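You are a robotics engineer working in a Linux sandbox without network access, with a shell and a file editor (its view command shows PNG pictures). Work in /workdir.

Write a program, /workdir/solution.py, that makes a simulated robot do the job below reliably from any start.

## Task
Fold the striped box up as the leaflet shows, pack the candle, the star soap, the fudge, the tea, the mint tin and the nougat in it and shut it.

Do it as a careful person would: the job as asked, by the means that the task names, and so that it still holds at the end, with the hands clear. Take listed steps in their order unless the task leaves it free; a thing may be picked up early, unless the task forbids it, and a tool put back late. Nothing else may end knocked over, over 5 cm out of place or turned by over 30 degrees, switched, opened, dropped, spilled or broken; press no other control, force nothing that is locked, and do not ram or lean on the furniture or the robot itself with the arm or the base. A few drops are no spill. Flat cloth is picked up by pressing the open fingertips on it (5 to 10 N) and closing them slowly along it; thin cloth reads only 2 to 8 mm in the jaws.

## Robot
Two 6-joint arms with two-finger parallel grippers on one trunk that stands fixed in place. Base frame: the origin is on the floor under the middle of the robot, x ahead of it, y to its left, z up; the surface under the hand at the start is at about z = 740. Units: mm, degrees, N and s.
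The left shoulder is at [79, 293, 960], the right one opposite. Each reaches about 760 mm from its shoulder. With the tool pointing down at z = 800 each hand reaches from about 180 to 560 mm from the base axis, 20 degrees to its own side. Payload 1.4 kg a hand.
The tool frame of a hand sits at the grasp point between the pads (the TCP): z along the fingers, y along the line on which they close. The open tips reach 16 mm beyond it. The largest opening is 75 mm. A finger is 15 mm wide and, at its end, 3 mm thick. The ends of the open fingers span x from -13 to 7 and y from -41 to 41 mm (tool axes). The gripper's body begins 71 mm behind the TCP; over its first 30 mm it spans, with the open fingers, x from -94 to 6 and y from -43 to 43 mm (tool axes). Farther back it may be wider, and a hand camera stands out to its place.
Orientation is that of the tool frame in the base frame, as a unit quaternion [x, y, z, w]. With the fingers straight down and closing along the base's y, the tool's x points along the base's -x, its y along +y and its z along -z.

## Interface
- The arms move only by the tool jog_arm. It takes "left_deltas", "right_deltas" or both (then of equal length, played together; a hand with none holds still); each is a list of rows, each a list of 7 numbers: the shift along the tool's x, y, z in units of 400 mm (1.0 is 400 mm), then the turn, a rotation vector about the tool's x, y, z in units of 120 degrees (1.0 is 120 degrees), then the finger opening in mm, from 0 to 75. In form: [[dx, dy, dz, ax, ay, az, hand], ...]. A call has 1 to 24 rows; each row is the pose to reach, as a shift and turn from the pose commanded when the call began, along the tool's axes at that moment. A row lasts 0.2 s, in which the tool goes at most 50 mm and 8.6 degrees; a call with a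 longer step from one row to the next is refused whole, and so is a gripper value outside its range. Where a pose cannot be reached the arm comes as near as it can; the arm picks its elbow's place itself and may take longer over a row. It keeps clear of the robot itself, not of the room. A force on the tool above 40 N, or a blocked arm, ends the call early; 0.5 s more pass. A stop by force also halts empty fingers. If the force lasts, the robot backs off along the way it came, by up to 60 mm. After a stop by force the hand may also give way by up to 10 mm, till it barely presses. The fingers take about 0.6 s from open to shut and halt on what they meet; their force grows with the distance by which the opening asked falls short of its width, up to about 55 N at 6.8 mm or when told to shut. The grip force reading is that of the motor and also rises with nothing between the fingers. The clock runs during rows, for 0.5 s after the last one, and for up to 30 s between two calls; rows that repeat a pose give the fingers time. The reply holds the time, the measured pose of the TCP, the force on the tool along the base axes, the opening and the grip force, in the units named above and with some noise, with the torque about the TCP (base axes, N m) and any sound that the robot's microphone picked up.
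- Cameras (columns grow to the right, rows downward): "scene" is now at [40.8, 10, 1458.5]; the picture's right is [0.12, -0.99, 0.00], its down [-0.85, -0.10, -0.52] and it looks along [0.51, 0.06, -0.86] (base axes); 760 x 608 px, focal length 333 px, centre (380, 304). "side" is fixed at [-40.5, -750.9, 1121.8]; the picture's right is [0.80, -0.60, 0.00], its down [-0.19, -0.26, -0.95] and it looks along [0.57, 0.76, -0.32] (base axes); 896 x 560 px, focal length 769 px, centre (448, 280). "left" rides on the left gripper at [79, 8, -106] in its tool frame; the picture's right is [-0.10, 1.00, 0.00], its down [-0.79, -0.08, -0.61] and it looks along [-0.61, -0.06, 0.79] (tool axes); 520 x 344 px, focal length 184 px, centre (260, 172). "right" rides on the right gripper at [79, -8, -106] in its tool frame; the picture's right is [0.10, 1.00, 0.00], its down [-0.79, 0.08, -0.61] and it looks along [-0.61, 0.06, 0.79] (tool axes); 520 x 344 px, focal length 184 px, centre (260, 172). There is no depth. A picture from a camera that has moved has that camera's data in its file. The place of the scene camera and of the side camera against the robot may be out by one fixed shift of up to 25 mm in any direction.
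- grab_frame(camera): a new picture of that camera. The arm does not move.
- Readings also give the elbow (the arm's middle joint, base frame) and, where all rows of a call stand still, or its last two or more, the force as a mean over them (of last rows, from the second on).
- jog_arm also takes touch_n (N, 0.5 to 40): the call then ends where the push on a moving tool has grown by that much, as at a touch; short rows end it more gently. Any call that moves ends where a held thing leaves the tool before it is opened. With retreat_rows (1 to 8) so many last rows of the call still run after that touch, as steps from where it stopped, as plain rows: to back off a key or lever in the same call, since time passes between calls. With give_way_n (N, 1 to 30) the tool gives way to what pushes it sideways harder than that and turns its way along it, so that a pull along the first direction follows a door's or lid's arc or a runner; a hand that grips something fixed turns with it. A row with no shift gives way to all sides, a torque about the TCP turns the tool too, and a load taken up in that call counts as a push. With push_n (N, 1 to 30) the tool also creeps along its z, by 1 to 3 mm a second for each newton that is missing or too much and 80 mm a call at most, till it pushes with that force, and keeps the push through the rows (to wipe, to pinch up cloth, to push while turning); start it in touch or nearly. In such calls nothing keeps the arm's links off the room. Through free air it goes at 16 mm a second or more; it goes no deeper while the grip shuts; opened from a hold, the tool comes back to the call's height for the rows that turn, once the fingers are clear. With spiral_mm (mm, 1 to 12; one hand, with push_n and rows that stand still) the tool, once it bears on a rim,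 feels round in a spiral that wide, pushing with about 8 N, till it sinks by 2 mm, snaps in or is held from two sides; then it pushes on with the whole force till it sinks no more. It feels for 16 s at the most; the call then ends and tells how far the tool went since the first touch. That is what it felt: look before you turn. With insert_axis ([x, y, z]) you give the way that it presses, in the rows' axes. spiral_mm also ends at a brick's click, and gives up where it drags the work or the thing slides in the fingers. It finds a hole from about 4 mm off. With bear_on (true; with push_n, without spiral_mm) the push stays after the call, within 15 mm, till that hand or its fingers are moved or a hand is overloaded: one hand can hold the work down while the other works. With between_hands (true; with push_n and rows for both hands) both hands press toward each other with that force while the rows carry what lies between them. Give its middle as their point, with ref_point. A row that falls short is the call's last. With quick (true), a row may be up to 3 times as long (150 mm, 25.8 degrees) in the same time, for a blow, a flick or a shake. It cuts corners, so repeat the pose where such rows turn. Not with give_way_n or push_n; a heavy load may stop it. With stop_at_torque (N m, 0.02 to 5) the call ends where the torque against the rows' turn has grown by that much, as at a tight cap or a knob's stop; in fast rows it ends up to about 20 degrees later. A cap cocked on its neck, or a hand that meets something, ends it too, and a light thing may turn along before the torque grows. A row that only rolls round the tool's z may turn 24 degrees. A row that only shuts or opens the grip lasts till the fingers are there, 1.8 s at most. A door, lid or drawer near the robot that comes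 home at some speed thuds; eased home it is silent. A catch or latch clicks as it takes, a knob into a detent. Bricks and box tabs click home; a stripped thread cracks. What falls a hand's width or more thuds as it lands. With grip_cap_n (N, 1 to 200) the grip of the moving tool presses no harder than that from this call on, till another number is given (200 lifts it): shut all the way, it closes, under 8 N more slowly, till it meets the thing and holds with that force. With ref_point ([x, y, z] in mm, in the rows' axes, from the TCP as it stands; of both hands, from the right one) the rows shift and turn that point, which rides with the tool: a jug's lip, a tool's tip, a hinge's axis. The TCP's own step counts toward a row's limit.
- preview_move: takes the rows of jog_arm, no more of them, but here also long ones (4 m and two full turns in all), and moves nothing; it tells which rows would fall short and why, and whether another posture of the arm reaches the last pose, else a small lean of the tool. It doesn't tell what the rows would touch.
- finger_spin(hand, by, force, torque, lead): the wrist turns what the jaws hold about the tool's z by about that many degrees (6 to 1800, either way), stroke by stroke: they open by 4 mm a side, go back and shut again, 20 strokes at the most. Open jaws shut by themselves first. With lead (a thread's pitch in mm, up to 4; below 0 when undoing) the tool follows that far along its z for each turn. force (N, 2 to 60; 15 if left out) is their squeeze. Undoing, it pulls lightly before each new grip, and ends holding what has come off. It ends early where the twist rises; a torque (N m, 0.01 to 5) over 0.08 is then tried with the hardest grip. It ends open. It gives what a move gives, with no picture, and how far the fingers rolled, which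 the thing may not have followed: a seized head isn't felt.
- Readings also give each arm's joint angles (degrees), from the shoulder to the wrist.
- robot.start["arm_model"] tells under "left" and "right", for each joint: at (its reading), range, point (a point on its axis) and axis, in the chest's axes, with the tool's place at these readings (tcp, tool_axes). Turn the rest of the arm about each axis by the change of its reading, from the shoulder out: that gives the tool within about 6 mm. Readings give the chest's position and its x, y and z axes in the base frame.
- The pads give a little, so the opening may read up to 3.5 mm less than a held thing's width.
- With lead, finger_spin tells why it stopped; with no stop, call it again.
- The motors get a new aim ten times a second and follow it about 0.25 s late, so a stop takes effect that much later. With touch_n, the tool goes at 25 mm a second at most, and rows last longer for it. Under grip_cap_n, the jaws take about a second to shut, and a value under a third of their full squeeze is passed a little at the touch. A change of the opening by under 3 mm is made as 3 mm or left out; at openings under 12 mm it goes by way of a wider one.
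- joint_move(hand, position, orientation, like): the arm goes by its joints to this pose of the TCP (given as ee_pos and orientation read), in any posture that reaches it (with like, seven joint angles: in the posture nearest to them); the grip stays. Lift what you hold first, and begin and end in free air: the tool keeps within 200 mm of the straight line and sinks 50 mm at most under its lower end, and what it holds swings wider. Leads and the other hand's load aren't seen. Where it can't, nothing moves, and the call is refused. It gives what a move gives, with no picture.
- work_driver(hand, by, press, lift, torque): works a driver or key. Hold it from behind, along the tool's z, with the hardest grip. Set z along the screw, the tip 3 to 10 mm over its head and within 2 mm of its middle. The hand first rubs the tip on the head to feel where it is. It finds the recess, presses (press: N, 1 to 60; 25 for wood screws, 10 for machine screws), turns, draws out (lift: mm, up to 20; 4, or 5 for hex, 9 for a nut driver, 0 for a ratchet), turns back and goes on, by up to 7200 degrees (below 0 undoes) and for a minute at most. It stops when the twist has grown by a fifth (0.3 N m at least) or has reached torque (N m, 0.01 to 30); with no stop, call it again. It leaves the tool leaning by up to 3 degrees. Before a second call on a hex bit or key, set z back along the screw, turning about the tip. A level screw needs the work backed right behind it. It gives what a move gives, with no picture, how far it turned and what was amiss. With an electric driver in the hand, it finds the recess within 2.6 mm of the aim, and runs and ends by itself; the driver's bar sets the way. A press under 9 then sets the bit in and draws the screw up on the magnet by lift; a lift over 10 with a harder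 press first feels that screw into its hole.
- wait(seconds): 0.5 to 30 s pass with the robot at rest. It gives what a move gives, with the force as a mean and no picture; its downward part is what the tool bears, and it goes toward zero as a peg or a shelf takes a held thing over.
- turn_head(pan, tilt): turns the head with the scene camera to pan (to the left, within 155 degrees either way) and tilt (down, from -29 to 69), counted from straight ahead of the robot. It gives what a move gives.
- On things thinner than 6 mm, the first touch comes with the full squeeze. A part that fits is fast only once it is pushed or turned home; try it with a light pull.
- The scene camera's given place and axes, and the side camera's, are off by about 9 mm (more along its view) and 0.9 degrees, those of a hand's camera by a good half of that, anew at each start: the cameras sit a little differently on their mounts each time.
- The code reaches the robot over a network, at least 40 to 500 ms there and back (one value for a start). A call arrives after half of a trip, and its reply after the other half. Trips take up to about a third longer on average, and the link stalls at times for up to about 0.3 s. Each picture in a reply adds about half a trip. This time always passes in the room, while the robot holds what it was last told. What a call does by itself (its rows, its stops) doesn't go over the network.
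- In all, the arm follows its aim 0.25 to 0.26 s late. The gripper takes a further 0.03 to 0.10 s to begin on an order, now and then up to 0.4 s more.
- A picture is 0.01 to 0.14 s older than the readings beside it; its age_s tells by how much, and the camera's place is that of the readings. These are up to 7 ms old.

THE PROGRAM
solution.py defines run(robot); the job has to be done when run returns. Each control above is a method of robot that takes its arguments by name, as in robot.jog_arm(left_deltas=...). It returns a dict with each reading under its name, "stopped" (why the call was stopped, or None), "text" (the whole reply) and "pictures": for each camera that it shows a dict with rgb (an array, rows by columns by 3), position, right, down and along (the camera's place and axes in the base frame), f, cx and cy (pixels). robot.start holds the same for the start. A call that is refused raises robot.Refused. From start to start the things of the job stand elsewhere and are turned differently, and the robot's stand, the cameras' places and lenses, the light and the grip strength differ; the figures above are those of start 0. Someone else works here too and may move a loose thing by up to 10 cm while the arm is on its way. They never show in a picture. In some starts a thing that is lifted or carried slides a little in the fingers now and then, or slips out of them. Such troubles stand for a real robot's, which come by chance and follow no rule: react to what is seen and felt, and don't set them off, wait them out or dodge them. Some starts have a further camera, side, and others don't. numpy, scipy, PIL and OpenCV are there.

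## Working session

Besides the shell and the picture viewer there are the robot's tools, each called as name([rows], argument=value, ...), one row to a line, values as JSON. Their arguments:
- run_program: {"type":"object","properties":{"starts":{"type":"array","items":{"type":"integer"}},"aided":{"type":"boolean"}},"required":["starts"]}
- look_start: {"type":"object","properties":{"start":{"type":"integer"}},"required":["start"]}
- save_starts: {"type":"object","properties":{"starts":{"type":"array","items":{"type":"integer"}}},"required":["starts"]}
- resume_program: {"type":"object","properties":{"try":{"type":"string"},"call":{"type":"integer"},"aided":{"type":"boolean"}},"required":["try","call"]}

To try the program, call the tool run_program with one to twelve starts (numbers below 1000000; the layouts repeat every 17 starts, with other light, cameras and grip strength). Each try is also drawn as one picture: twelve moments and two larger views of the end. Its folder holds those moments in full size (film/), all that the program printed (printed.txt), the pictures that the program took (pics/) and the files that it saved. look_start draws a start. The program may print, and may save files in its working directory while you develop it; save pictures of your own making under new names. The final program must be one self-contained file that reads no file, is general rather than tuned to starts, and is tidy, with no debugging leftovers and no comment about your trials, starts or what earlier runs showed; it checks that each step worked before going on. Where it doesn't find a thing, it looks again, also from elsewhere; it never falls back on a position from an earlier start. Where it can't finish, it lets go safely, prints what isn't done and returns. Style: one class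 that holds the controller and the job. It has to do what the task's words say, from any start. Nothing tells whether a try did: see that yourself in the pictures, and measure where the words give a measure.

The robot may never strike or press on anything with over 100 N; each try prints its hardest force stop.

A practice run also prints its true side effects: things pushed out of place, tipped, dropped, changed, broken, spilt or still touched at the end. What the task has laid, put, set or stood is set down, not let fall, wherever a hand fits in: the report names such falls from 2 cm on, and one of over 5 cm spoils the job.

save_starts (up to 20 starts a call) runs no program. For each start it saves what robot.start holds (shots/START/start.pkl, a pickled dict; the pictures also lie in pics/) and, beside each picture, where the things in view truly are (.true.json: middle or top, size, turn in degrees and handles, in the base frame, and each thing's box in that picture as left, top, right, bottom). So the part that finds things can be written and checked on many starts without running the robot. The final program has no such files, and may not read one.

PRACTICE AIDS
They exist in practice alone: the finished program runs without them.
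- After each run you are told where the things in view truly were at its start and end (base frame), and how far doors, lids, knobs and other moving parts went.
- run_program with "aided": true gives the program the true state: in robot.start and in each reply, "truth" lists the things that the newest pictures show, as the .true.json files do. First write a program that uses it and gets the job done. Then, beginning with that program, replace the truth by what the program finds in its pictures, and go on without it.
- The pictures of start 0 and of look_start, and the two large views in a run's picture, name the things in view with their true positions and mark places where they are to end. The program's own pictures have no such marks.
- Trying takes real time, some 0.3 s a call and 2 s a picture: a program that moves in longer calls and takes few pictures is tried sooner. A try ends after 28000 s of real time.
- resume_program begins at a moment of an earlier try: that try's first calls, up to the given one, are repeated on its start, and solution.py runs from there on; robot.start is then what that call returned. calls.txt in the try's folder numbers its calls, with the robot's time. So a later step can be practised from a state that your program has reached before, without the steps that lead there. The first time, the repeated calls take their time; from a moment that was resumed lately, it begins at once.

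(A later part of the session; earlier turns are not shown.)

```bash
cd /workdir; cat dev/fold.py
```

```text
from setup import *


BITE = 12


def rest_angle(folded):
    """A crease keeps about this much of the angle that it was folded to."""
    return 0.65 * max(folded - 13, 0)


class Fold(Setup):
    def follow(self, h, path, grips=None, pushes=None, limit=12):
        """Goes along poses in the box's frame, pushing harder wherever the soft arm has been held back."""
        extra = np.zeros(3)
        for i, T in enumerate(path):
            push = self.box[:3, :3] @ pushes[i] if pushes else 0
            self.go(h, T, grip=grips and grips[i:i + 1], force=push + extra, step=7)
            _, points, axes = self.chain(h, self.solve(h, self.goal[h]))
            goal = apply(self.goal[h], [0, 0, 16])
            levers = np.cross(axes, goal - points)
            give = levers.T @ (levers / STIFFNESS[:, None]) / 1000
            extra = extra + 0.6 * np.linalg.solve(give + 0.5 * np.eye(3), goal - self.tip(h))
            extra *= limit / max(np.linalg.norm(extra), limit)

    def stroke(self, h, crease, out, length, R, start, most=None, roll=42):
        """One fingertip stands on the card while the other finger takes a panel's edge up.

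        A low panel is pried up by rolling the hand; a steeper one is then pushed over, to the angle given."""
        axis = np.cross(out, UP)
        inset = min(67 - length * cos(start), 60)
        foot = crease - out * inset + UP * CARD
        hand = lambda lean, width: about(foot, axis, lean) @ place(foot + out * width / 2, R)
        span = lambda lean, angle: inset * cos(lean) + length * cos(angle - lean) if angle - lean < 90 else inset * sin(angle) / sin(angle - lean)
        stuck = lambda lean: lean + np.degrees(np.arcsin(min(sin(start) + inset / length * sin(lean), max(sin(70), sin(start)))))
        width, flat, force = span(0, start), start < 6, 24 if start < 40 else 14
        down = about(foot + out * width / 2, axis, -2 * flat) @ hand(0, width) @ pose([0, 0, 0.7 * flat])
        ready = down if flat else hand(0, 73)
        self.go(h, [pose(UP * 70) @ ready, pose(UP * (length * sin(start) + 12)) @ ready], grip=75, grip_cap_n=200)
        lift = inv(self.box) @ self.press(h, self.box @ ready, 0.7 * force) @ inv(ready)
        if flat:
            self.go(h, lift @ down, force=-UP * 7, grip=width, rest=3, grip_cap_n=20)
        self.go(h, lift @ down, force=-UP * force, grip=width - (BITE if start < 40 else 2), rest=4 if start < 40 else 1, grip_cap_n=5 if start < 40 else 8)
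        turns = [(lean, stuck(lean)) for lean in np.arange(3, (18 if most else roll) + 1, 3)]
        bite = [BITE * (start < 40)] * len(turns)
        if most:
            upright = turns[-1][0], max(turns[-1][1], 92)
            turns += [*np.linspace(turns[-1], upright, 6)[1:], *np.linspace(upright, (roll, most), 9)[1:]]
            bite += [0] * 13
        widths = [span(*step) for step in turns]
        path, grips = [hand(lean, w) for (lean, _), w in zip(turns, widths)], list(np.subtract(widths, bite))
        count = len(turns) - 8 * bool(most)
        pushes = [self.box[:3, :3] @ (out * sin(0.45 * lean) - UP * cos(0.45 * lean)) * np.interp(lean, (12, 42), (force, 0.75 * force)) for lean, _ in turns]
        for i in range(0, count, 4):
            part = slice(i, min(i + 4, count))
            self.go(h, [lift @ T for T in path[part]], force=pushes[part], grip=grips[part], rest=1 if most or part.stop < count else 8)
            lift = pose(UP * np.clip((self.force(h)[2] + self.load[h][2] + 2) / 3.5, -2.5, 2.5)) @ lift
        path = [lift @ T for T in path]
        if most:
            self.go(h, path[count:], force=[-UP * 14] * 8, grip=widths[count:], rest=1, grip_cap_n=20)
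        self.rep(f"stroke {start:.0f} {most}", h)
        self.go(h, path[-2::-2] + [lift @ hand(0, 73)], force=-UP * 4, grip=[min(w + 8, 75) for w in widths[-2::-2]] + [75], grip_cap_n=200)
        self.go(h, [lift @ pose(UP * 5) @ hand(0, 73), pose(UP * 70) @ hand(0, 73)], force=[0 * UP] * 2)

    @staticmethod
    def stroke_ways(crease, out, cameras):
        """The outermost poses of the strokes on a panel, for each way of turning the hand."""
        return [[about(crease - out * inset, np.cross(out, UP), roll) @ place(crease + out * (reach - inset), aim(-UP, camera))
                 for inset, reach, roll in ((15, 36, 0), (15, 25, 42), (60, 10, 42), (60, 10, 42), (60, 36, 0))] for camera in cameras]

    def pry(self, name, crease, out, length, cameras, wanted, most, roll):
        """Strokes a panel up from the table till it stays at the wanted angle; the last stroke takes it to the angle most."""
        for count in range(10):
            before = self.box
            way, = self.bring([("right", self.stroke_ways(crease, out, cameras))], [crease + out * (length * cos(self.angles[name]) + 8)])
            lookout = place(crease + UP * 85, way[0][:3, :3])
            if not count or before is not self.box:
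                self.approach("right", lookout, grip=75)
                self.locate("right", {name: 8})
            start = self.angles[name]
            if start > wanted:
                return
            last = start > 27
            try:
                self.stroke("right", crease, out, length, way[0][:3, :3], start, *((most, roll) if last else ()))
            except Trouble:
                self.withdraw("right")
            self.go("right", lookout, grip=75, force=0 * UP, rest=1)
            self.angles[name] = max(rest_angle(most - 10), start) if last else start + 12
            self.locate("right", {name: 15})
            if self.angles[name] > wanted:
                return
        raise Trouble(f"the {name} didn't come up")

    def raise_side(self, end):
        self.park("left")
        self.pry(end + " side", U * SIGN[end] * 91, U * SIGN[end], 52, (V, -V), 54, 130, 42)

    def push_ways(self, end):
        """A fingertip's ways from outside a raised side, round its crease, till it lies well over the base."""
        out, start = SIGN[end] * U, self.angles[end + " side"]
        spots = [(52 * cos(start) + 14, 30)] + [(38 * cos(angle), 38 * sin(angle)) for angle in (70, 90, 110, 130, 143, 151)]
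        turns = [(0, lean, (7, 0, 16)) for lean in (0, 10, 20)] if end == "far" else [
            (camera, lean, (0, -3 * sin(camera), 16)) for lean in (22, 12, 4) for camera in (90, 270)]
        return [[place(out * (91 + u) + UP * (z + CARD), stance(camera, lean * share, 180), tip) for (u, z), share in zip(spots, (1, 1, 1, 0.7, 0.4, 0.4, 0.4))]
                for camera, lean, tip in turns]

    def set_sides(self):
        """While the left hand holds the blank down, the right one folds each side over far enough that it stays upright."""
        holds = [[place([0, v, CARD], stance(0, lean, 90))] for v, lean in ((-105, 35), (-140, 40))]
        for _ in range(3):
            ends = [end for end in ("near", "far") if self.angles[end + " side"] < 81]
            if not ends:
                return
            hold, *paths = self.bring([("left", holds)] + [("right", self.push_ways(end), holds[0][0]) for end in ends])
            self.approach("right", paths[0][0], grip=0)
            self.hold_down("left", hold[0], 18)
            for end, path in zip(ends, paths):
                self.approach("right", path[0], grip=0)
                self.locate("right", {end + " side": 5}, 6)
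                self.go("right", path[0], step=20)
                self.follow("right", path[1:] + path[-1:] * 2, pushes=[-UP * push for push in (0, 0, 0, 2, 3, 4, 4, 4)])
                self.go("right", path[-1], force=self.load["right"], rest=8)
                self.rep("pushed over")
                self.go("right", path[-2:1:-1], force=[0 * UP] * 4, step=12)
                self.angles.update({end + " side": 86, end + " front ear": -10, end + " back ear": -10})
                self.approach("right", place(U * SIGN[end] * 30, stance(heading(path[0][:3, 0]))), grip=75)
                self.locate("right", {end + " side": 8, end + " front ear": 6, end + " back ear": 6}, 6)
            self.let_up("left")
        raise Trouble("the sides don't stay up")

    def twist_panel(self, name, path, most, height=75):
        """Pinches a panel's end, turns it round its crease and lets it set."""
        start, rest = self.angles[name], rest_angle(most)
        self.pinch("right", path[0], height)
        self.angles[name] = (start + rest) / 2
        self.go("right", path[1:], rest=10)
        self.rep("twisted " + name)
        if self.state["right_width"] < 0.4:
            raise Trouble(f"the {name} slipped from the fingers")
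        back = min(int((len(path) - 1) * (most - rest) / (most - start)), len(path) - 1)
        self.go("right", path[::-1][1:back + 1])
        self.angles[name] = rest
        self.release("right", height + 15)

    def ear_ways(self, end, row, most):
        name, s = f"{end} {row} ear", SIGN[end]
        spot = s * (126 if row == "front" else 129), SIGN[row] * 106
        return [[self.grasp(name, spot, -s * U, -s * SIGN[row] * V, {name: turn, end + " side": side}) for turn in np.linspace(self.angles[name] + lead, most, 20)]
                for side in (89, 99, 80) for lead in (0, 10, 20)]

    def fold_front_ear(self, end):
        """The left hand holds the box by the inner wall meanwhile."""
        name = end + " front ear"
        holds = [[self.grasp("inner", (-68, -160), V, U, dict(inner=42), tilt)] for tilt in (0, 8)]
        hold, path = self.bring([("left", holds), ("right", self.ear_ways(end, "front", 153), holds[0][0])])
        aside = place([SIGN[end] * 50, 90, 0], stance(0))
        self.approach("right", aside, 95)
        self.pinch("left", hold[0], force=14)
        self.twist_panel(name, path, 153)
        self.approach("right", aside, 95)
        self.release("left")
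        self.locate("right", {}, 8)

    def bend_inner_wall(self):
        """Takes the inner wall off the table, so that it can be pinched."""
        self.park("left")
        self.pry("inner", np.array([40, -126.4, 0]), -V, 50.4, (U,), 40, 105, 24)

    def roll_course(self):
        """For the left hand, as it pushes the front wall up to the ears, takes the inner wall over them and straddles both:
        where its inner fingertip goes, how the hand leans, how far it is open and how it pushes."""
        polar = lambda radius, angle: radius * np.array([cos(angle), sin(angle)])
        stages = [(34, 50, 22, 0), (44, 55, 22, 0), (54, 60, 22, 20), (65, 63, 20, 40), (74, 65, 16, 46), (80, 68, 12, 46), (80, 80, 8, 46),
                  (80, 92, 4, 46), (80, 104, 0, 42), (80, 116, 0, 36), (81, 128, 0, 31), (83, 140, 0, 25), (86, 152, 0, 19), (89, 164, 0, 14)]
        course = [(polar(55, front) + polar(27, front + bend), lean, width,
                   np.array([0, sin(front + bend) * (bend < 100), cos(front + bend)]) * np.interp(front + bend, (90, 160), (0, 3.5)))
                  for front, bend, lean, width in stages]
        if self.angles["top"] + self.angles["inner"] < 80:
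            return [((74, 52), 22, 0, 0 * UP)] + course
        return [((8, 82), 45, 70, 0 * UP), ((-15, 80), 45, 70, V), ((-37, 79), 45, 70, 2 * V), ((-26, 58), 30, 46, 2 * V - UP)] + course[-5:]

    def roll_way(self):
        return [place([52, -69.5 - out, up], rot("y", 22) @ stance(0, lean, 90), (0, -width / 2 - 1.5, 16)) for (out, up), lean, width, _ in self.roll_course()]

    @staticmethod
    def base_holds():
        return [[place([u, 15, CARD], stance(0, 32, 270))] for u in (40, 0)]

    def hold_base(self, T):
        self.park("left")
        self.approach("right", T, grip=75)
        self.locate("right", {}, 8)
        self.hold_down("right", T, 22)

    def raise_front_wall(self):
        """The left hand lifts the front wall by the inner one, while the right hand holds the base down."""
        if self.angles["front"] > 20:
            return
        lifts = [[self.grasp("inner", (0, -160), V, U, dict(front=front, top=0, inner=55 - 0.45 * front), tilt) for front in np.linspace(0, 68, 13)] for tilt in (0, 12, 22)]
        hold, lift = self.bring([("right", self.base_holds()), ("left", lifts, self.base_holds()[0][0])])
        self.hold_base(hold[0])
        self.pinch("left", lift[0], force=14)
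        self.go("left", lift[1:], step=8, rest=10)
        self.rep("lifted", "left")
        self.angles.update(front=34, top=5, inner=45)
        if self.state["left_width"] < 0.4:
            raise Trouble("the inner wall slipped from the fingers")
        self.go("left", lift[-2:6:-1], step=8)
        self.release("left", 110)
        self.let_up("right")

    def close_front(self):
        """Rolls the inner wall over the ears and locks it, while the right hand holds the base down."""
        self.raise_front_wall()
        roll, (*_, widths, pushes) = self.roll_way(), zip(*self.roll_course())
        _, hold, _ = self.bring([("left", [roll], self.base_holds()[0][0]), ("right", self.base_holds()), ("right", self.lock_ways(), roll[-1])])
        self.hold_base(hold[0])
        self.approach("left", roll[0], 130, grip=widths[0])
        self.go("left", roll[0], step=20)
        self.angles.update(front=45, top=45, inner=60)
        self.follow("left", roll[1:], list(widths[1:]), pushes[1:])
        self.lock_front()

    @staticmethod
    def lock_ways(v=-67):
        return [[place([-60, v + 2, 52], stance(*turn), (-2.5, 0, 16))] for turn in ((80, 20, 300), (60, 15, 270), (60, 30, 270))]

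    def lock_front(self):
        """The left hand squeezes both walls together while the right one presses on their top, till both tabs have clicked."""
        clicks = self.clicks
        self.move("left", self.hand("left"), grip=0, rest=5, grip_cap_n=10)
        self.rep("squeezed", "left")
        if not 3 < self.state["left_width"] < 12:
            raise Trouble("the inner wall didn't come over the ears")
        self.let_up("right", 80)
        ways = self.lock_ways(apply(inv(self.box), self.tip("left"))[1])
        T, = self.way("right", ways, self.here("left")) or ways[-1]
        for count in range(3):
            self.approach("right", T, 80, grip=0)
            self.go("right", pose(UP * 10) @ T, rest=1)
            self.go("right", [T, T], force=[-UP * 8, -UP * 20], rest=2)
            for force, opening in (26, 10), (31, 14):
                self.go("right", T, force=-UP * min(force, self.load["right"] @ -UP + 35 - self.force("right")[2]), rest=1)
                self.rep("pressing")
                self.move("left", self.goal["left"], grip=opening, rest=2, grip_cap_n=200)
                self.rep("opened", "left")
                for squeeze in 7, 40:
                    self.move("left", self.goal["left"], grip=0, rest=5, grip_cap_n=squeeze)
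                    self.rep(f"lock {self.clicks - clicks}", "left")
                if self.clicks - clicks >= 2:
                    break
            self.let_up("right", 80)
            if self.clicks - clicks >= 2:
                break
            T = pose([14, (3, -6, 0)[count], 0]) @ T
        self.approach("right", place([0, 120, 0], stance(0)), 130, grip=75)
        self.release("left", 90, 75)
        if self.clicks - clicks < 2:
            raise Trouble("the front wall didn't lock")
        self.angles.update(dict.fromkeys(("front", "top", "inner", "near side", "far side", "near front ear", "far front ear"), 90))
        self.locate("right", {"near back ear": 10, "far back ear": 10})

    def first_side(self):
        """The side that lies away from the robot is the easier one to begin with."""
        return "near" if self.box[:3, 0] @ [2, 1, 0] > 0 else "far"

    def prepare_work(self):
        for h in HANDS:
            self.sync(h)
        self.survey()
        self.calibrate([("right", post) for post in ((330, -380, 170, 270), (300, -260, 150, 180), (340, -140, 130, 100))]
                       + [("left", post) for post in ((320, 60, 170, 90, 10, 270), (300, 0, 140, 170, 20, 300), (400, -40, 130, 60, 25, 315))])
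        out = U * SIGN[self.first_side()]
        self.bring([("right", self.stroke_ways(out * 91, out, (V, -V)))], [out * 151], (385, -255))
        self.calibrate([("left", post) for post in ((330, -110, 80, 40, 38, 305), (420, -60, 80, 215, 38, 315), (400, 90, 170, 100), (330, -90, 90, 125, 18, 305))]
                       + [("right", post) for post in ((380, -120, 80, 180, 30, 90), (280, -150, 70, 95, 25, 180), (420, -220, 70, 270, 35, 0),
                                                       (360, -380, 80, 180, 25, 270), (290, -300, 70, 270, 20, 180), (430, -260, 60, 100))])
```

```bash
cd /workdir; cat dev/setup.py
```

```text
from sight import *
from itertools import product
from scipy.ndimage import distance_transform_edt
from scipy.sparse import coo_matrix
from scipy.sparse.csgraph import dijkstra
from scipy.spatial import KDTree

MAP_CORNER, MAP_SIZE, MAP_CELL = np.array([0, -800]), (900, 1500), 3
PARKED = {"left": (280, 280, 980), "right": (250, -520, 980)}
BOARD = 9.0
MIDDLE = np.array([0.0, 60.0, 0.0])
FEET = [(u, v, 0) for u in (-65, 65) for v in (-60, 60)]
SIGN = {"near": 1, "far": -1, "front": -1, "back": 1}
# Points of a hand, and how far each must keep from the robot's base plate.
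HAND = np.array([(x, y, z, 37) for x in (-94, 6) for y in (-43, 43) for z in (-60, -100)] + [(90, 0, -120, 29), (-44, 0, -166, 45), (0, 0, 16, 29)], float)
# Balls that fill a hand.
BALLS = np.array([(-5, 0, 8, 13), (-12, 0, -30, 24), (-26, 0, -72, 39), (-59, 0, -80, 49), (80, 0, -120, 26), (35, 0, -128, 12), (-48, 0, -130, 36)], float)


def towards(degrees):
    return np.array([cos(degrees), sin(degrees), 0])


def wrap(degrees):
    return (degrees + 180) % 360 - 180


def stance(camera, lean=0, way=0):
    """Fingers down with the camera at a heading, then leaned so that the fingers point towards another heading."""
    return rot(towards(way - 90), lean) @ aim(-UP, towards(camera))


def tipped(degrees):
    """Tips the box forward over the foot of its front wall."""
    return about([0, -70.25, 0], U, degrees)


def cheapest_ways(toll, start, spacing):
    """For each cell of a grid of tolls: the least cost of getting there from the start, and the cell before it on that way."""
    cells, links = np.arange(toll.size).reshape(toll.shape), []
    for step in list(product((-1, 0, 1), repeat=3))[:13]:
        a, b = (cells[tuple(slice(max(way * k, 0), n + min(way * k, 0)) for k, n in zip(step, toll.shape))].ravel() for way in (1, -1))
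        links.append((np.linalg.norm(np.multiply(step, spacing)) * (toll.flat[a] + toll.flat[b]) / 2, a, b))
    costs, a, b = map(np.concatenate, zip(*links))
    return dijkstra(coo_matrix((costs, (a, b)), (toll.size,) * 2), False, start, True)


def disc(radius):
    return cv2.getStructuringElement(cv2.MORPH_ELLIPSE, (2 * radius + 1,) * 2)


class Setup(Sight):
    def __init__(self, robot):
        super().__init__(robot)
        self.free = self.clear = np.full((1, 1), 999.0)
        self.edge = self.board = None
        self.treats = {}

    # Free moves

    def reachable(self, h, T, margin=3):
        C, q = self.command(h, T)
        plate = np.linalg.norm(np.maximum(apply(C, HAND[:, :3])[..., ::2] - (150, 865), 0), axis=-1)
        mast = np.linalg.norm(apply(C, self.arm[h]["wrist"])[..., :2], axis=-1)
        parts = apply(T, HAND[:, :3])
        room = self.room(parts - 0.5 * (parts[..., 2:] - TABLE) * U, self.clear)
        return (self.margin(h, q) > margin) & (plate > HAND[:, 3]).all(-1) & (mast > 180) & (room > 12)

    def gap(self, left, right):
        """How much room there is between the two arms with the hands at these poses."""
        balls, radii = [], np.r_[BALLS[:, 3], 36, 36, 37, 53, [40] * 5]
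        for h, T in zip(HANDS, (left, right)):
            C, joints, axes = self.chain(h, self.command(h, T)[1])
            motor = joints[..., 4:5, :] + np.c_[[45, 0, -67]] * axes[..., 4:5, :]
            balls.append(np.concatenate([apply(C, BALLS[:, :3]), motor, np.linspace(joints[..., 3, :], joints[..., 2, :], 6, axis=-2)], -2))
        return (np.linalg.norm(balls[0][..., None, :] - balls[1][..., None, :, :], axis=-1) - radii[:, None] - radii).min((-1, -2))

    def leeway(self, h, T, card):
        """How far a hand at this pose is from the card and from the other arm."""
        radii = BALLS[:, 3] + (BALLS[:, 2] > -30) * self.grip[h] * 0.3
        hands = {**self.goal, h: T}
        return np.minimum((card.query(apply(T, BALLS[:, :3]))[0] - radii).min(-1), self.gap(*map(hands.get, HANDS)))

    def swing(self, h, T, grip=None, rest=1):
        """Takes a hand to a true pose by its joints, bending the way till it goes round the box and the other arm."""
        card = KDTree(np.zeros((1, 3)) if self.box is None else apply(self.box, self.card_points((1, 0.7, 0.4))))
        ends = [(apply(end, [0, 0, 16]), self.leeway(h, end, card) - 3) for end in (self.goal[h], T)]
        floor = min(TABLE + 65, ends[0][0][2] - 10, ends[1][0][2] - 10)
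        chance, share = np.random.default_rng(0), np.linspace(0, 1, 31)[:, None]
        trials = np.linspace(self.solve(h, self.goal[h]), self.solve(h, T), 31)[None]
        for spread in np.tile((4, 9, 20), 14):
            paths = self.chain(h, trials)[0]
            tips = apply(paths, [0, 0, 16])
            wanted = np.min([np.minimum(least + 0.2 * np.linalg.norm(tips - end, axis=-1), 20) for end, least in ends], 0)
            lack = np.max([wanted - self.leeway(h, paths, card), floor - tips[..., 2], 40 * ~self.reachable(h, paths, 1)], 0)[:, 1:-1]
            strides = abs(np.diff(trials, axis=1)).max(-1)
            best = (np.square(lack).sum(1) + 0.1 * np.square(strides).sum(1)).argmin()
            if lack[best].max() < 2:
                break
            bumps = np.sin(np.pi * share ** chance.uniform(0.45, 1, (12, 1, 1)))
            trials = trials[best] + np.r_[[0 * share], bumps, bumps[:, ::-1]] * chance.normal(0, spread, (25, 1, 6))
        if lack[best].max() > 2: self.say("tight swing", h, -lack[best].max(), ends[0][1], ends[1][1])
        stops = np.nonzero(np.diff(np.r_[0, np.cumsum(strides[best]) // 6][:-1]))[0] + 1
        self.move(h, [*paths[best, stops], T], grip, step=47, turn=8.3, rest=rest)

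    def rise(self, h, height, **options):
        lift = TABLE + height - apply(self.goal[h], [0, 0, 16])[2]
        if lift > 1:
            self.move(h, pose(UP * lift) @ self.goal[h], **options)

    def park(self, h):
        if np.linalg.norm(self.goal[h][:3, 3] - PARKED[h]) > 60:
            self.rise(h, 85)
            self.swing(h, pose(PARKED[h], DOWN), rest=0)

    def go(self, h, path, **options):
        """A move in the frame of the box."""
        return self.move(h, [self.box @ T for T in ([path] if isinstance(path, np.ndarray) else path)], **options)

    def here(self, h):
        return inv(self.box) @ self.goal[h]

    def tip(self, h):
        return apply(self.hand(h), [0, 0, 16])

    def approach(self, h, T, height=85, grip=None):
        """Brings a hand high over a pose that is given in the frame of the box."""
        self.rise(h, height)
        self.swing(h, self.box @ pose(UP * max(height - apply(T, [0, 0, 16])[2], 0)) @ T, grip=grip)

    def press(self, h, T, force, **options):
        """Sets the fingertips down with a force, correcting the height by how far the hand really sinks."""
        self.move(h, T, step=15)
        for _ in range(4):
            self.move(h, T, force=-UP * force, rest=1, **options)
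            gap = max(self.tip(h)[2] - apply(T, [0, 0, 16])[2] + 0.15 * force, (self.force(h)[2] - force - 7) / 2.3)
            if abs(gap) < 1.2:
                break
            T = pose(UP * gap) @ T
        return T

    def hold_down(self, h, T, force, height=85):
        self.approach(h, T, height, grip=0)
        return self.press(h, self.box @ T, force)

    def let_up(self, h, height=85):
        self.move(h, [self.hand(h), pose(UP * 8) @ self.hand(h)], force=[self.load[h] * UP, 0 * UP])
        self.rise(h, height)

    def withdraw(self, h, height=85):
        """After a stop: draws the hand back along its fingers while it opens, and takes it up."""
        self.move(h, self.goal[h] @ pose([0, 0, -30]), grip=[min(self.grip[h] + 20, 75)], step=6, grip_cap_n=200)
        self.rise(h, height)

    def grasp(self, name, spot, fingers, camera, angles=(), tilt=0):
        """The pose that pinches a panel with the fingertips at a spot; spot and directions are those of the flat blank."""
        T = frames({**self.angles, **dict(angles)})[name]
        return T @ place([*spot, 0], rot("z", tilt) @ aim(fingers, camera), (-3.5, 0, 16))

    def pinch(self, h, T, height=85, opening=40, force=25):
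        """Brings the open fingers down along themselves over a panel, and shuts them on it."""
        before = T @ pose([0, 0, -30])
        self.approach(h, before, height, grip=opening)
        if not height:
            self.locate(h, loose=7)
        self.go(h, [before, T], step=15, rest=1)
        self.go(h, T, grip=0, rest=4, grip_cap_n=force)
        self.rep("pinched", h)
        if not 0.4 < self.state[h + "_width"] < 9:
            raise Trouble(f"the {h} hand didn't get the card")

    def release(self, h, height=85, opening=20):
        self.move(h, self.goal[h], grip=opening, rest=2, grip_cap_n=200)
        self.move(h, self.goal[h] @ pose([0, 0, -30]), step=15)
        self.rise(h, height, rest=1)

    # Finding the box

    def survey(self):
        """With both arms out of the way, finds the flat blank and charts the table."""
        for h in HANDS:
            self.park(h)
        for pan, tilt in (-10, 60), (-25, 55), (10, 55):
            if abs(np.subtract(self.state["head pan, tilt"], (pan, tilt))).max() > 2:
                self.call("turn_head", pan=pan, tilt=tilt)
            view = self.look("scene")
            fit = self.find_blank(view)
            if fit:
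                self.box = level(self.camera(view) @ inv(fit["C"]))
                self.stands.append(self.box)
                self.note_sighting(view, fit)
                self.chart(view)
                return view
        raise Trouble("the flat box wasn't found")

    def locate(self, h, free=None, loose=12):
        """Updates the box's place, and the free angles, from a picture."""
        view = self.look(h)
        C = inv(self.box) @ self.camera(view)
        pivot = apply(inv(self.box), self.tip(h)) * [1, 1, 0] if h in HANDS else np.zeros(3)
        flat = self.box[2, 2] > 0.99
        spread = (loose, loose, 1, 0.3, 0.3, loose / 4) if flat else (loose,) * 3 + (loose / 3,) * 3
        asked, free = free or {}, {name: 3 for name, angle in self.angles.items() if abs(angle) > 4} | (free or {})
        guesses = [self.angles] + [{**self.angles, name: self.angles[name] + way * doubt} for name, doubt in asked.items() if doubt > 7 for way in (-1, 1)]
        fits = [self.fit(view, C, angles, spread, free, pivot, (22, 14, 9, 6, 4, 3, 3)) for angles in guesses]
        for enough, radius, turn in (0.85, 48, 9), (0.7, 128, 30):
            if flat and max(fit["share"] * (fit["count"] > 24) for fit in fits) < enough:
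                fits += [self.fit(view, self.search(view, C, angles, radius, turn), angles, spread, free, pivot) for angles in guesses[:3]]
        fit = max(fits, key=lambda fit: fit["count"] * fit["share"] ** 2)
        moved = C @ inv(fit["C"])
        self.say("  see", h, f"{fit['share']:.2f}", fit["count"], apply(moved, pivot) - pivot, f"{heading(moved[:3, 0]):.1f}",
                 *(f"{self.short(k)} {self.angles[k]:.0f}>{fit['angles'][k]:.0f}~{fit['sigma'][k]:.0f}({self.tang().get(k, 999):.0f})" for k in asked))
        if fit["share"] < 0.6 or fit["count"] < 25:
            return None
        self.box = level(self.box @ moved) if flat else self.box @ moved
        self.angles = {name: fit["angles"][name] if fit["sigma"].get(name, 0) < 5 else angle for name, angle in self.angles.items()}
        return fit

    def calibrate(self, posts):
        """Looks at the flat blank from several hand poses; the arms' readings are some degrees off until then."""
        for _ in range(3):
            kept, tips, errors = len(self.sightings), len(self.tips), self.errors
            for h, (x, y, z, *turn) in posts:
                T = place([x, y, TABLE + z], stance(*turn))
                if self.reachable(h, T):
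                    self.sight_from(h, T)
            before = self.box
            self.survey()
            self.say("calibrated", len(self.sightings) - kept - 1, "of", len(posts), (inv(before) @ self.box)[:2, 3], self.errors[:6], self.errors[12:18])
            if steps(before, self.box, 12, 3) == 1:
                return
            del self.sightings[kept:-1], self.tips[tips:]
            self.adopt(errors)
            self.adjust()
        raise Trouble("the flat box doesn't lie still")

    def sight_from(self, h, T):
        self.park(HANDS[h == "left"])
        self.swing(h, T, grip=75, rest=2)
        view = self.look(h)
        known = any(seen["camera"] == h for seen, *_ in self.sightings)
        C = self.search(view, inv(self.box) @ self.camera(view), {}, 48 if known else 96, 6 if known else 12)
        fit = self.fit(view, C, {}, (30, 30, 20, 5, 5, 5), reaches=(20, 14, 9, 6, 4, 3, 3))
        if fit["share"] > 0.8 and fit["count"] > 50:
            self.note_fingertips(view)
            self.note_sighting(view, fit)
            self.adjust()

    def find_box(self, names=()):
        """With both arms out of the way, finds the box again, and the angles of these panels."""
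        for h in HANDS:
            self.park(h)
        if not (fit := self.locate("scene", dict.fromkeys(names, 25), 15)):
            raise Trouble("the box wasn't found")
        views = [[place([u, v, 130], stance(camera))] for camera in (0, 60, -60) for u, v in ((30, 0), (90, 60), (-30, 60))]
        if names and (T := self.way("right", views)):
            self.approach("right", T[0], grip=75)
            self.locate("right", {name: 2 + 1.5 * fit["sigma"][name] for name in names})

    # Room on the table

    def chart(self, view):
        """Maps the table's front edge, the distance from all that stands on it (free) and from all but the board (clear)."""
        chroma, lit = (self.from_above(view, image, MAP_CORNER, MAP_SIZE, scale=MAP_CELL) for image in (view["chroma"], self.beside_arms(view)))
        table = ((np.linalg.norm(chroma, axis=2) < 0.06) & (lit > 0.5)).astype(np.uint8)
        table = cv2.morphologyEx(table, cv2.MORPH_OPEN, disc(1))
        card, board = np.zeros_like(table), np.zeros_like(table)
        for *_, outline in PANELS.values():
            cv2.fillPoly(card, [self.cells(apply(self.box, np.c_[outline, np.zeros(len(outline))]))[:, ::-1]], 1)
        span = slice(*self.cells([(0, -500), (0, 150)])[:, 1])
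        self.edge = MAP_CORNER[0] + MAP_CELL * np.percentile(table[:, span].argmax(0)[table[:, span].any(0)], 35)
        taken = ((table == 0) & (cv2.dilate(card, disc(4)) == 0) & (lit > 0.5)).astype(np.uint8)
        wood = (chroma[..., 0] - chroma[..., 1] > 0.2) & (lit > 0.5)
        for mask in taken, wood:
            mask[:self.cells([(self.edge + 12, 0)])[0, 0]] = 0
        self.board = self.find_board(wood)
        cv2.fillPoly(board, [self.cells(self.board)[:, ::-1]], 1)
        taken = cv2.morphologyEx(cv2.morphologyEx(taken, cv2.MORPH_OPEN, disc(2)), cv2.MORPH_CLOSE, disc(4)) & (1 - cv2.dilate(board, disc(9)))
        self.free, self.clear = (MAP_CELL * np.float32(distance_transform_edt(1 - mask) - distance_transform_edt(mask)) for mask in (taken | board, taken))

    def beside_arms(self, view):
        """Where a picture is lit and shows neither arm."""
        C, lit = self.camera(view), view["lit"].copy()
        for h in HANDS:
            joints = self.chain(h, view["joints"][h])[1]
            for point in np.linspace(joints[:-1], joints[1:], 12).reshape(-1, 3):
                cv2.circle(lit, project(view, C, point).astype(int), int(75 * view["f"] / max((point - C[:3, 3]) @ C[:3, 2], 100)), 0, -1)
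        return lit

    @staticmethod
    def find_board(wood):
        """The corners of the board that the treats lie on."""
        wood = cv2.morphologyEx(cv2.morphologyEx(wood.astype(np.uint8), cv2.MORPH_OPEN, disc(1)), cv2.MORPH_CLOSE, disc(3))
        boxes = [cv2.minAreaRect(outline) for outline in cv2.findContours(wood, cv2.RETR_EXTERNAL, cv2.CHAIN_APPROX_SIMPLE)[0]]
        if not boxes:
            raise Trouble("the board wasn't found")
        best = min(boxes, key=lambda box: np.linalg.norm(np.sort(box[1]) * MAP_CELL - (145, 245)))
        return MAP_CORNER + MAP_CELL * cv2.boxPoints(best)[:, ::-1]

    @staticmethod
    def cells(points):
        return np.round((np.asarray(points)[..., :2] - MAP_CORNER) / MAP_CELL).astype(np.int32)

    def room(self, points, chart=None):
        """How far the nearest of the points is from what stands on the table."""
        chart = self.free if chart is None else chart
        cells = np.clip(self.cells(points), 0, np.array(chart.shape) - 1)
        return chart[cells[..., 0], cells[..., 1]].min(-1)

    def card_points(self, shares=(1,)):
        """Points of the box as it is folded now: along the panels' rims, and at these shares of the way there from their middles."""
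        names, points = RIM[0][::3], RIM[1][::3]
        return np.concatenate([apply(T, share * points[names == name] + (1 - share) * np.r_[np.mean(PANELS[name][3], 0), 0])
                               for name, T in frames(self.angles).items() for share in shares if name in names])

    def box_room(self, stands):
        """How far the box is from other things at these stands, which are all tipped alike; its high parts pass over the board."""
        points = self.card_points()
        low = apply(stands[0], points)[:, 2] < TABLE + 38
        return np.concatenate([np.minimum(self.room(moved[:, low]), self.room(moved, self.clear))
                               for part in np.array_split(stands, len(stands) // 2000 + 1) for moved in [apply(part, points)]])

    # Moving the box

    def choose(self, stands, h, paths, beside=None, margin=2):
        """For each stand of the box, the first of these ways that a hand can go, beside the other at a pose; or -1."""
        choice = np.full(len(stands), -1)
        for i, path in enumerate(paths):
            heights = [apply(T, [0, 0, 16])[2] for T in (path[0], path[-1])]
            above = [pose(UP * (85 - z)) @ T if z < 70 else T @ pose([0, 0, -40]) for T, z in zip((path[0], path[-1]), heights)]
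            good = np.nonzero(choice < 0)[0]
            for T in path[::-3] + path[:1] + above:
                good = good[self.reachable(h, stands[good] @ T, margin)]
                if beside is not None:
                    good = good[self.gap(*(stands[good] @ (T if hand == h else beside) for hand in HANDS)) > margin - 2]
            choice[good] = i
        return choice

    def way(self, h, paths, beside=None):
        """The first of these ways, given in the frame of the box, that the hand can go now; or None."""
        choice, = self.choose(self.box[None], h, paths, beside)
        return None if choice < 0 else paths[choice]

    def ways_here(self, needs, pads):
        """One way for each need, if the box stands well for them all; else None."""
        if apply(self.box, pads)[:, 0].min() > self.edge and self.box_room(self.box[None])[0] > 1:
            found = [self.way(*need) for need in needs]
            return None if any(path is None for path in found) else found

    def route(self, needs, pads, hold, turn=180, tilt=0, wish=None):
        """Stands that take the box, with a hand's hold on it and clear of other things, to a good place for the needs."""
        middle, yaws = apply(self.box, MIDDLE), heading(self.box[:3, 0]) + np.arange(-turn, turn + 1, 10)
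        counts = [np.arange(min(low - at, 0) // 10 - 1, max(high - at, 0) // 10 + 2) for at, low, high in zip(middle, (250, -420), (550, -30))]
        spots = np.stack(np.meshgrid(middle[0] + 10 * counts[0], middle[1] + 10 * counts[1], TABLE, indexing="ij"), -1)
        grid = pose(spots, np.array([rot("z", yaw) for yaw in yaws])) @ pose(-MIDDLE) @ tipped(tilt)
        shape, stands = grid.shape[:3], grid.reshape(-1, 4, 4)
        start = np.ravel_multi_index((*(int(-count[0]) for count in counts), turn // 10), shape)
        room, places = self.box_room(stands), apply(stands, MIDDLE)
        held = room > min(room[start], 0) - 10
        held[held] = self.choose(stands[held], *hold) >= 0
        toll = 1 + 2 * np.maximum(10 - room, 0) + 60 * ~held + np.maximum(self.edge + 30 - places[:, 0], 0)
        cost, before = cheapest_ways(toll.reshape(shape), start, (10, 10, 20))
        good = held & (room > 4) & (apply(stands, pads)[..., 0].min(1) > self.edge + 3)
        for need in needs:
            good[good] = self.choose(stands[good], *need, margin=3) >= 0
        if not good.any():
            raise Trouble("there is no place for the box where the hands can work on it")
        slack = distance_transform_edt(good.reshape(shape), (10, 10, 15)).ravel()
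        cost += 14 * np.maximum(25 - slack, 0) + abs(wrap(atan(stands[:, 1, 0], stands[:, 0, 0]) - 180))
        if wish:
            cost += 3 * np.linalg.norm(places[:, :2] - wish, axis=1)
        cost[start] += 100
        cells = [np.where(good, cost, np.inf).argmin()]
        while cells[0] != start:
            cells.insert(0, before[cells[0]])
        self.say("route", middle[:2], yaws[turn // 10], places[cells[-1], :2], heading(stands[cells[-1], :3, 0]), "n", good.sum(), "slack", slack[cells[-1]], "toll", toll[cells].max(), len(cells))
        return stands[cells]

    def bring(self, needs, pads=(), wish=None):
        """Sees to it that the box stands where the hands can go their ways, and returns one way for each need.

        A need is a hand with ways to choose from; pads are points of the box that have to be over the table."""
        pads = np.array([*FEET, *pads])
        handles = [end for end in ("near", "far") if self.angles[end + " side"] > 50]
        for count in range(7):
            if (count or not wish or np.linalg.norm(apply(self.box, MIDDLE)[:2] - wish) < 30) and (found := self.ways_here(needs, pads)):
                return found
            if handles:
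                holds = [[self.grasp(end + " side", (SIGN[end] * 126, 0), -SIGN[end] * U, camera * V, {end + " side": self.angles[end + " side"] + lead})]
                         for lead in (0, 12, 24) for end in handles for camera in (1, -1)]
                self.carry(holds, self.route(needs, pads, ("right", holds)))
            else:
                reach = heading(self.box[:3, 3] - self.arm["right"]["base"]) - heading(self.box[:3, 0])
                holds = [[place([*spot, CARD], stance(reach + camera, lean, reach))] for lean in (0, 15, 28, 40)
                         for spot in ((0, 50), (50, 50), (-50, 50), (0, 150), (0, -40)) for camera in (180, 90, 270)
                         if apply(self.box, [*spot, 0])[0] > self.edge + 30]
                self.slide(holds, self.route(needs, pads, ("right", holds), 0, 0, wish), min(18 + 4 * count, 26))
        raise Trouble("the box couldn't be brought to its place")

    def longest_hold(self, holds, stands):
        """The hold of the right hand that takes the box farthest along these stands, and the stands that it does for."""
        counts = [np.r_[self.choose(stands, "right", [hold]), -1].argmin() for hold in holds]
        if max(counts) < min(len(stands), 2):
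            raise Trouble("the box is out of reach")
        return holds[np.argmax(counts)][0], stands[:max(counts)]

    def slide(self, holds, stands, most):
        """Slides the flat blank with a fingertip; harder, up to a force, where the board lies on its edge."""
        T, stands = self.longest_hold(holds, stands)
        outline = self.board.astype(np.float32)
        under = max(cv2.pointPolygonTest(outline, tuple(point[:2]), True) for point in apply(self.box, self.card_points())) > -6
        force = most if under else 9
        self.park("left")
        if under:
            self.pin_board()
        T = inv(self.box) @ self.hold_down("right", T, force, 60)
        for i in range(1, len(stands), 3):
            pull = force * (0.4 * unit(stands[i, :3, 3] - stands[i - 1, :3, 3]) - UP)
            self.move("right", stands[i:i + 3] @ T, force=[pull] * len(stands[i:i + 3]), rest=1)
            self.rep("sliding")
            T = pose(UP * np.clip((self.force("right")[2] - force) / 4, -1, 3)) @ T
        self.let_up("right", 60)
        if under:
            self.let_up("left")
        self.survey()

    def pin_board(self):
        """Holds the board down beside the treats, at the end that is farthest from the blank under its edge."""
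        self.park("right")
        self.note_treats("scene")
        corner, along, _, across = self.board
        shares = [np.linspace(14, length - 14, 15) / length for length in np.linalg.norm([along - corner, across - corner], axis=1)]
        spots = [np.r_[corner + a * (along - corner) + b * (across - corner), TABLE + BOARD] for a, b in product(*shares)]
        merit = lambda spot: min([np.linalg.norm(spot - find.foot) for find in self.treats.values()] + [42]) + 0.1 * np.linalg.norm(spot - self.box[:3, 3])
        for spot in sorted(spots, key=merit, reverse=True):
            outward = heading(spot - self.arm["left"]["base"])
            T = self.way("left", [[inv(self.box) @ place(spot, stance(outward + 180, lean, outward), (-3.5, 0, 16))] for lean in (8, 20, 32)])
            if T:
                self.say("pin", spot, merit(spot), len(self.treats))
                return self.hold_down("left", T[0], 10)
        raise Trouble("the board can't be held")

    def carry(self, holds, stands):
        """Pinches an upright side and takes the box as far along the stands as that one hold allows."""
        T, stands = self.longest_hold(holds, stands)
        self.park("left")
        self.pinch("right", T, opening=50)
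        self.move("right", stands @ T, rest=2)
        self.box = stands[-1]
        self.release("right", 100)
        self.locate("right", loose=10)
```

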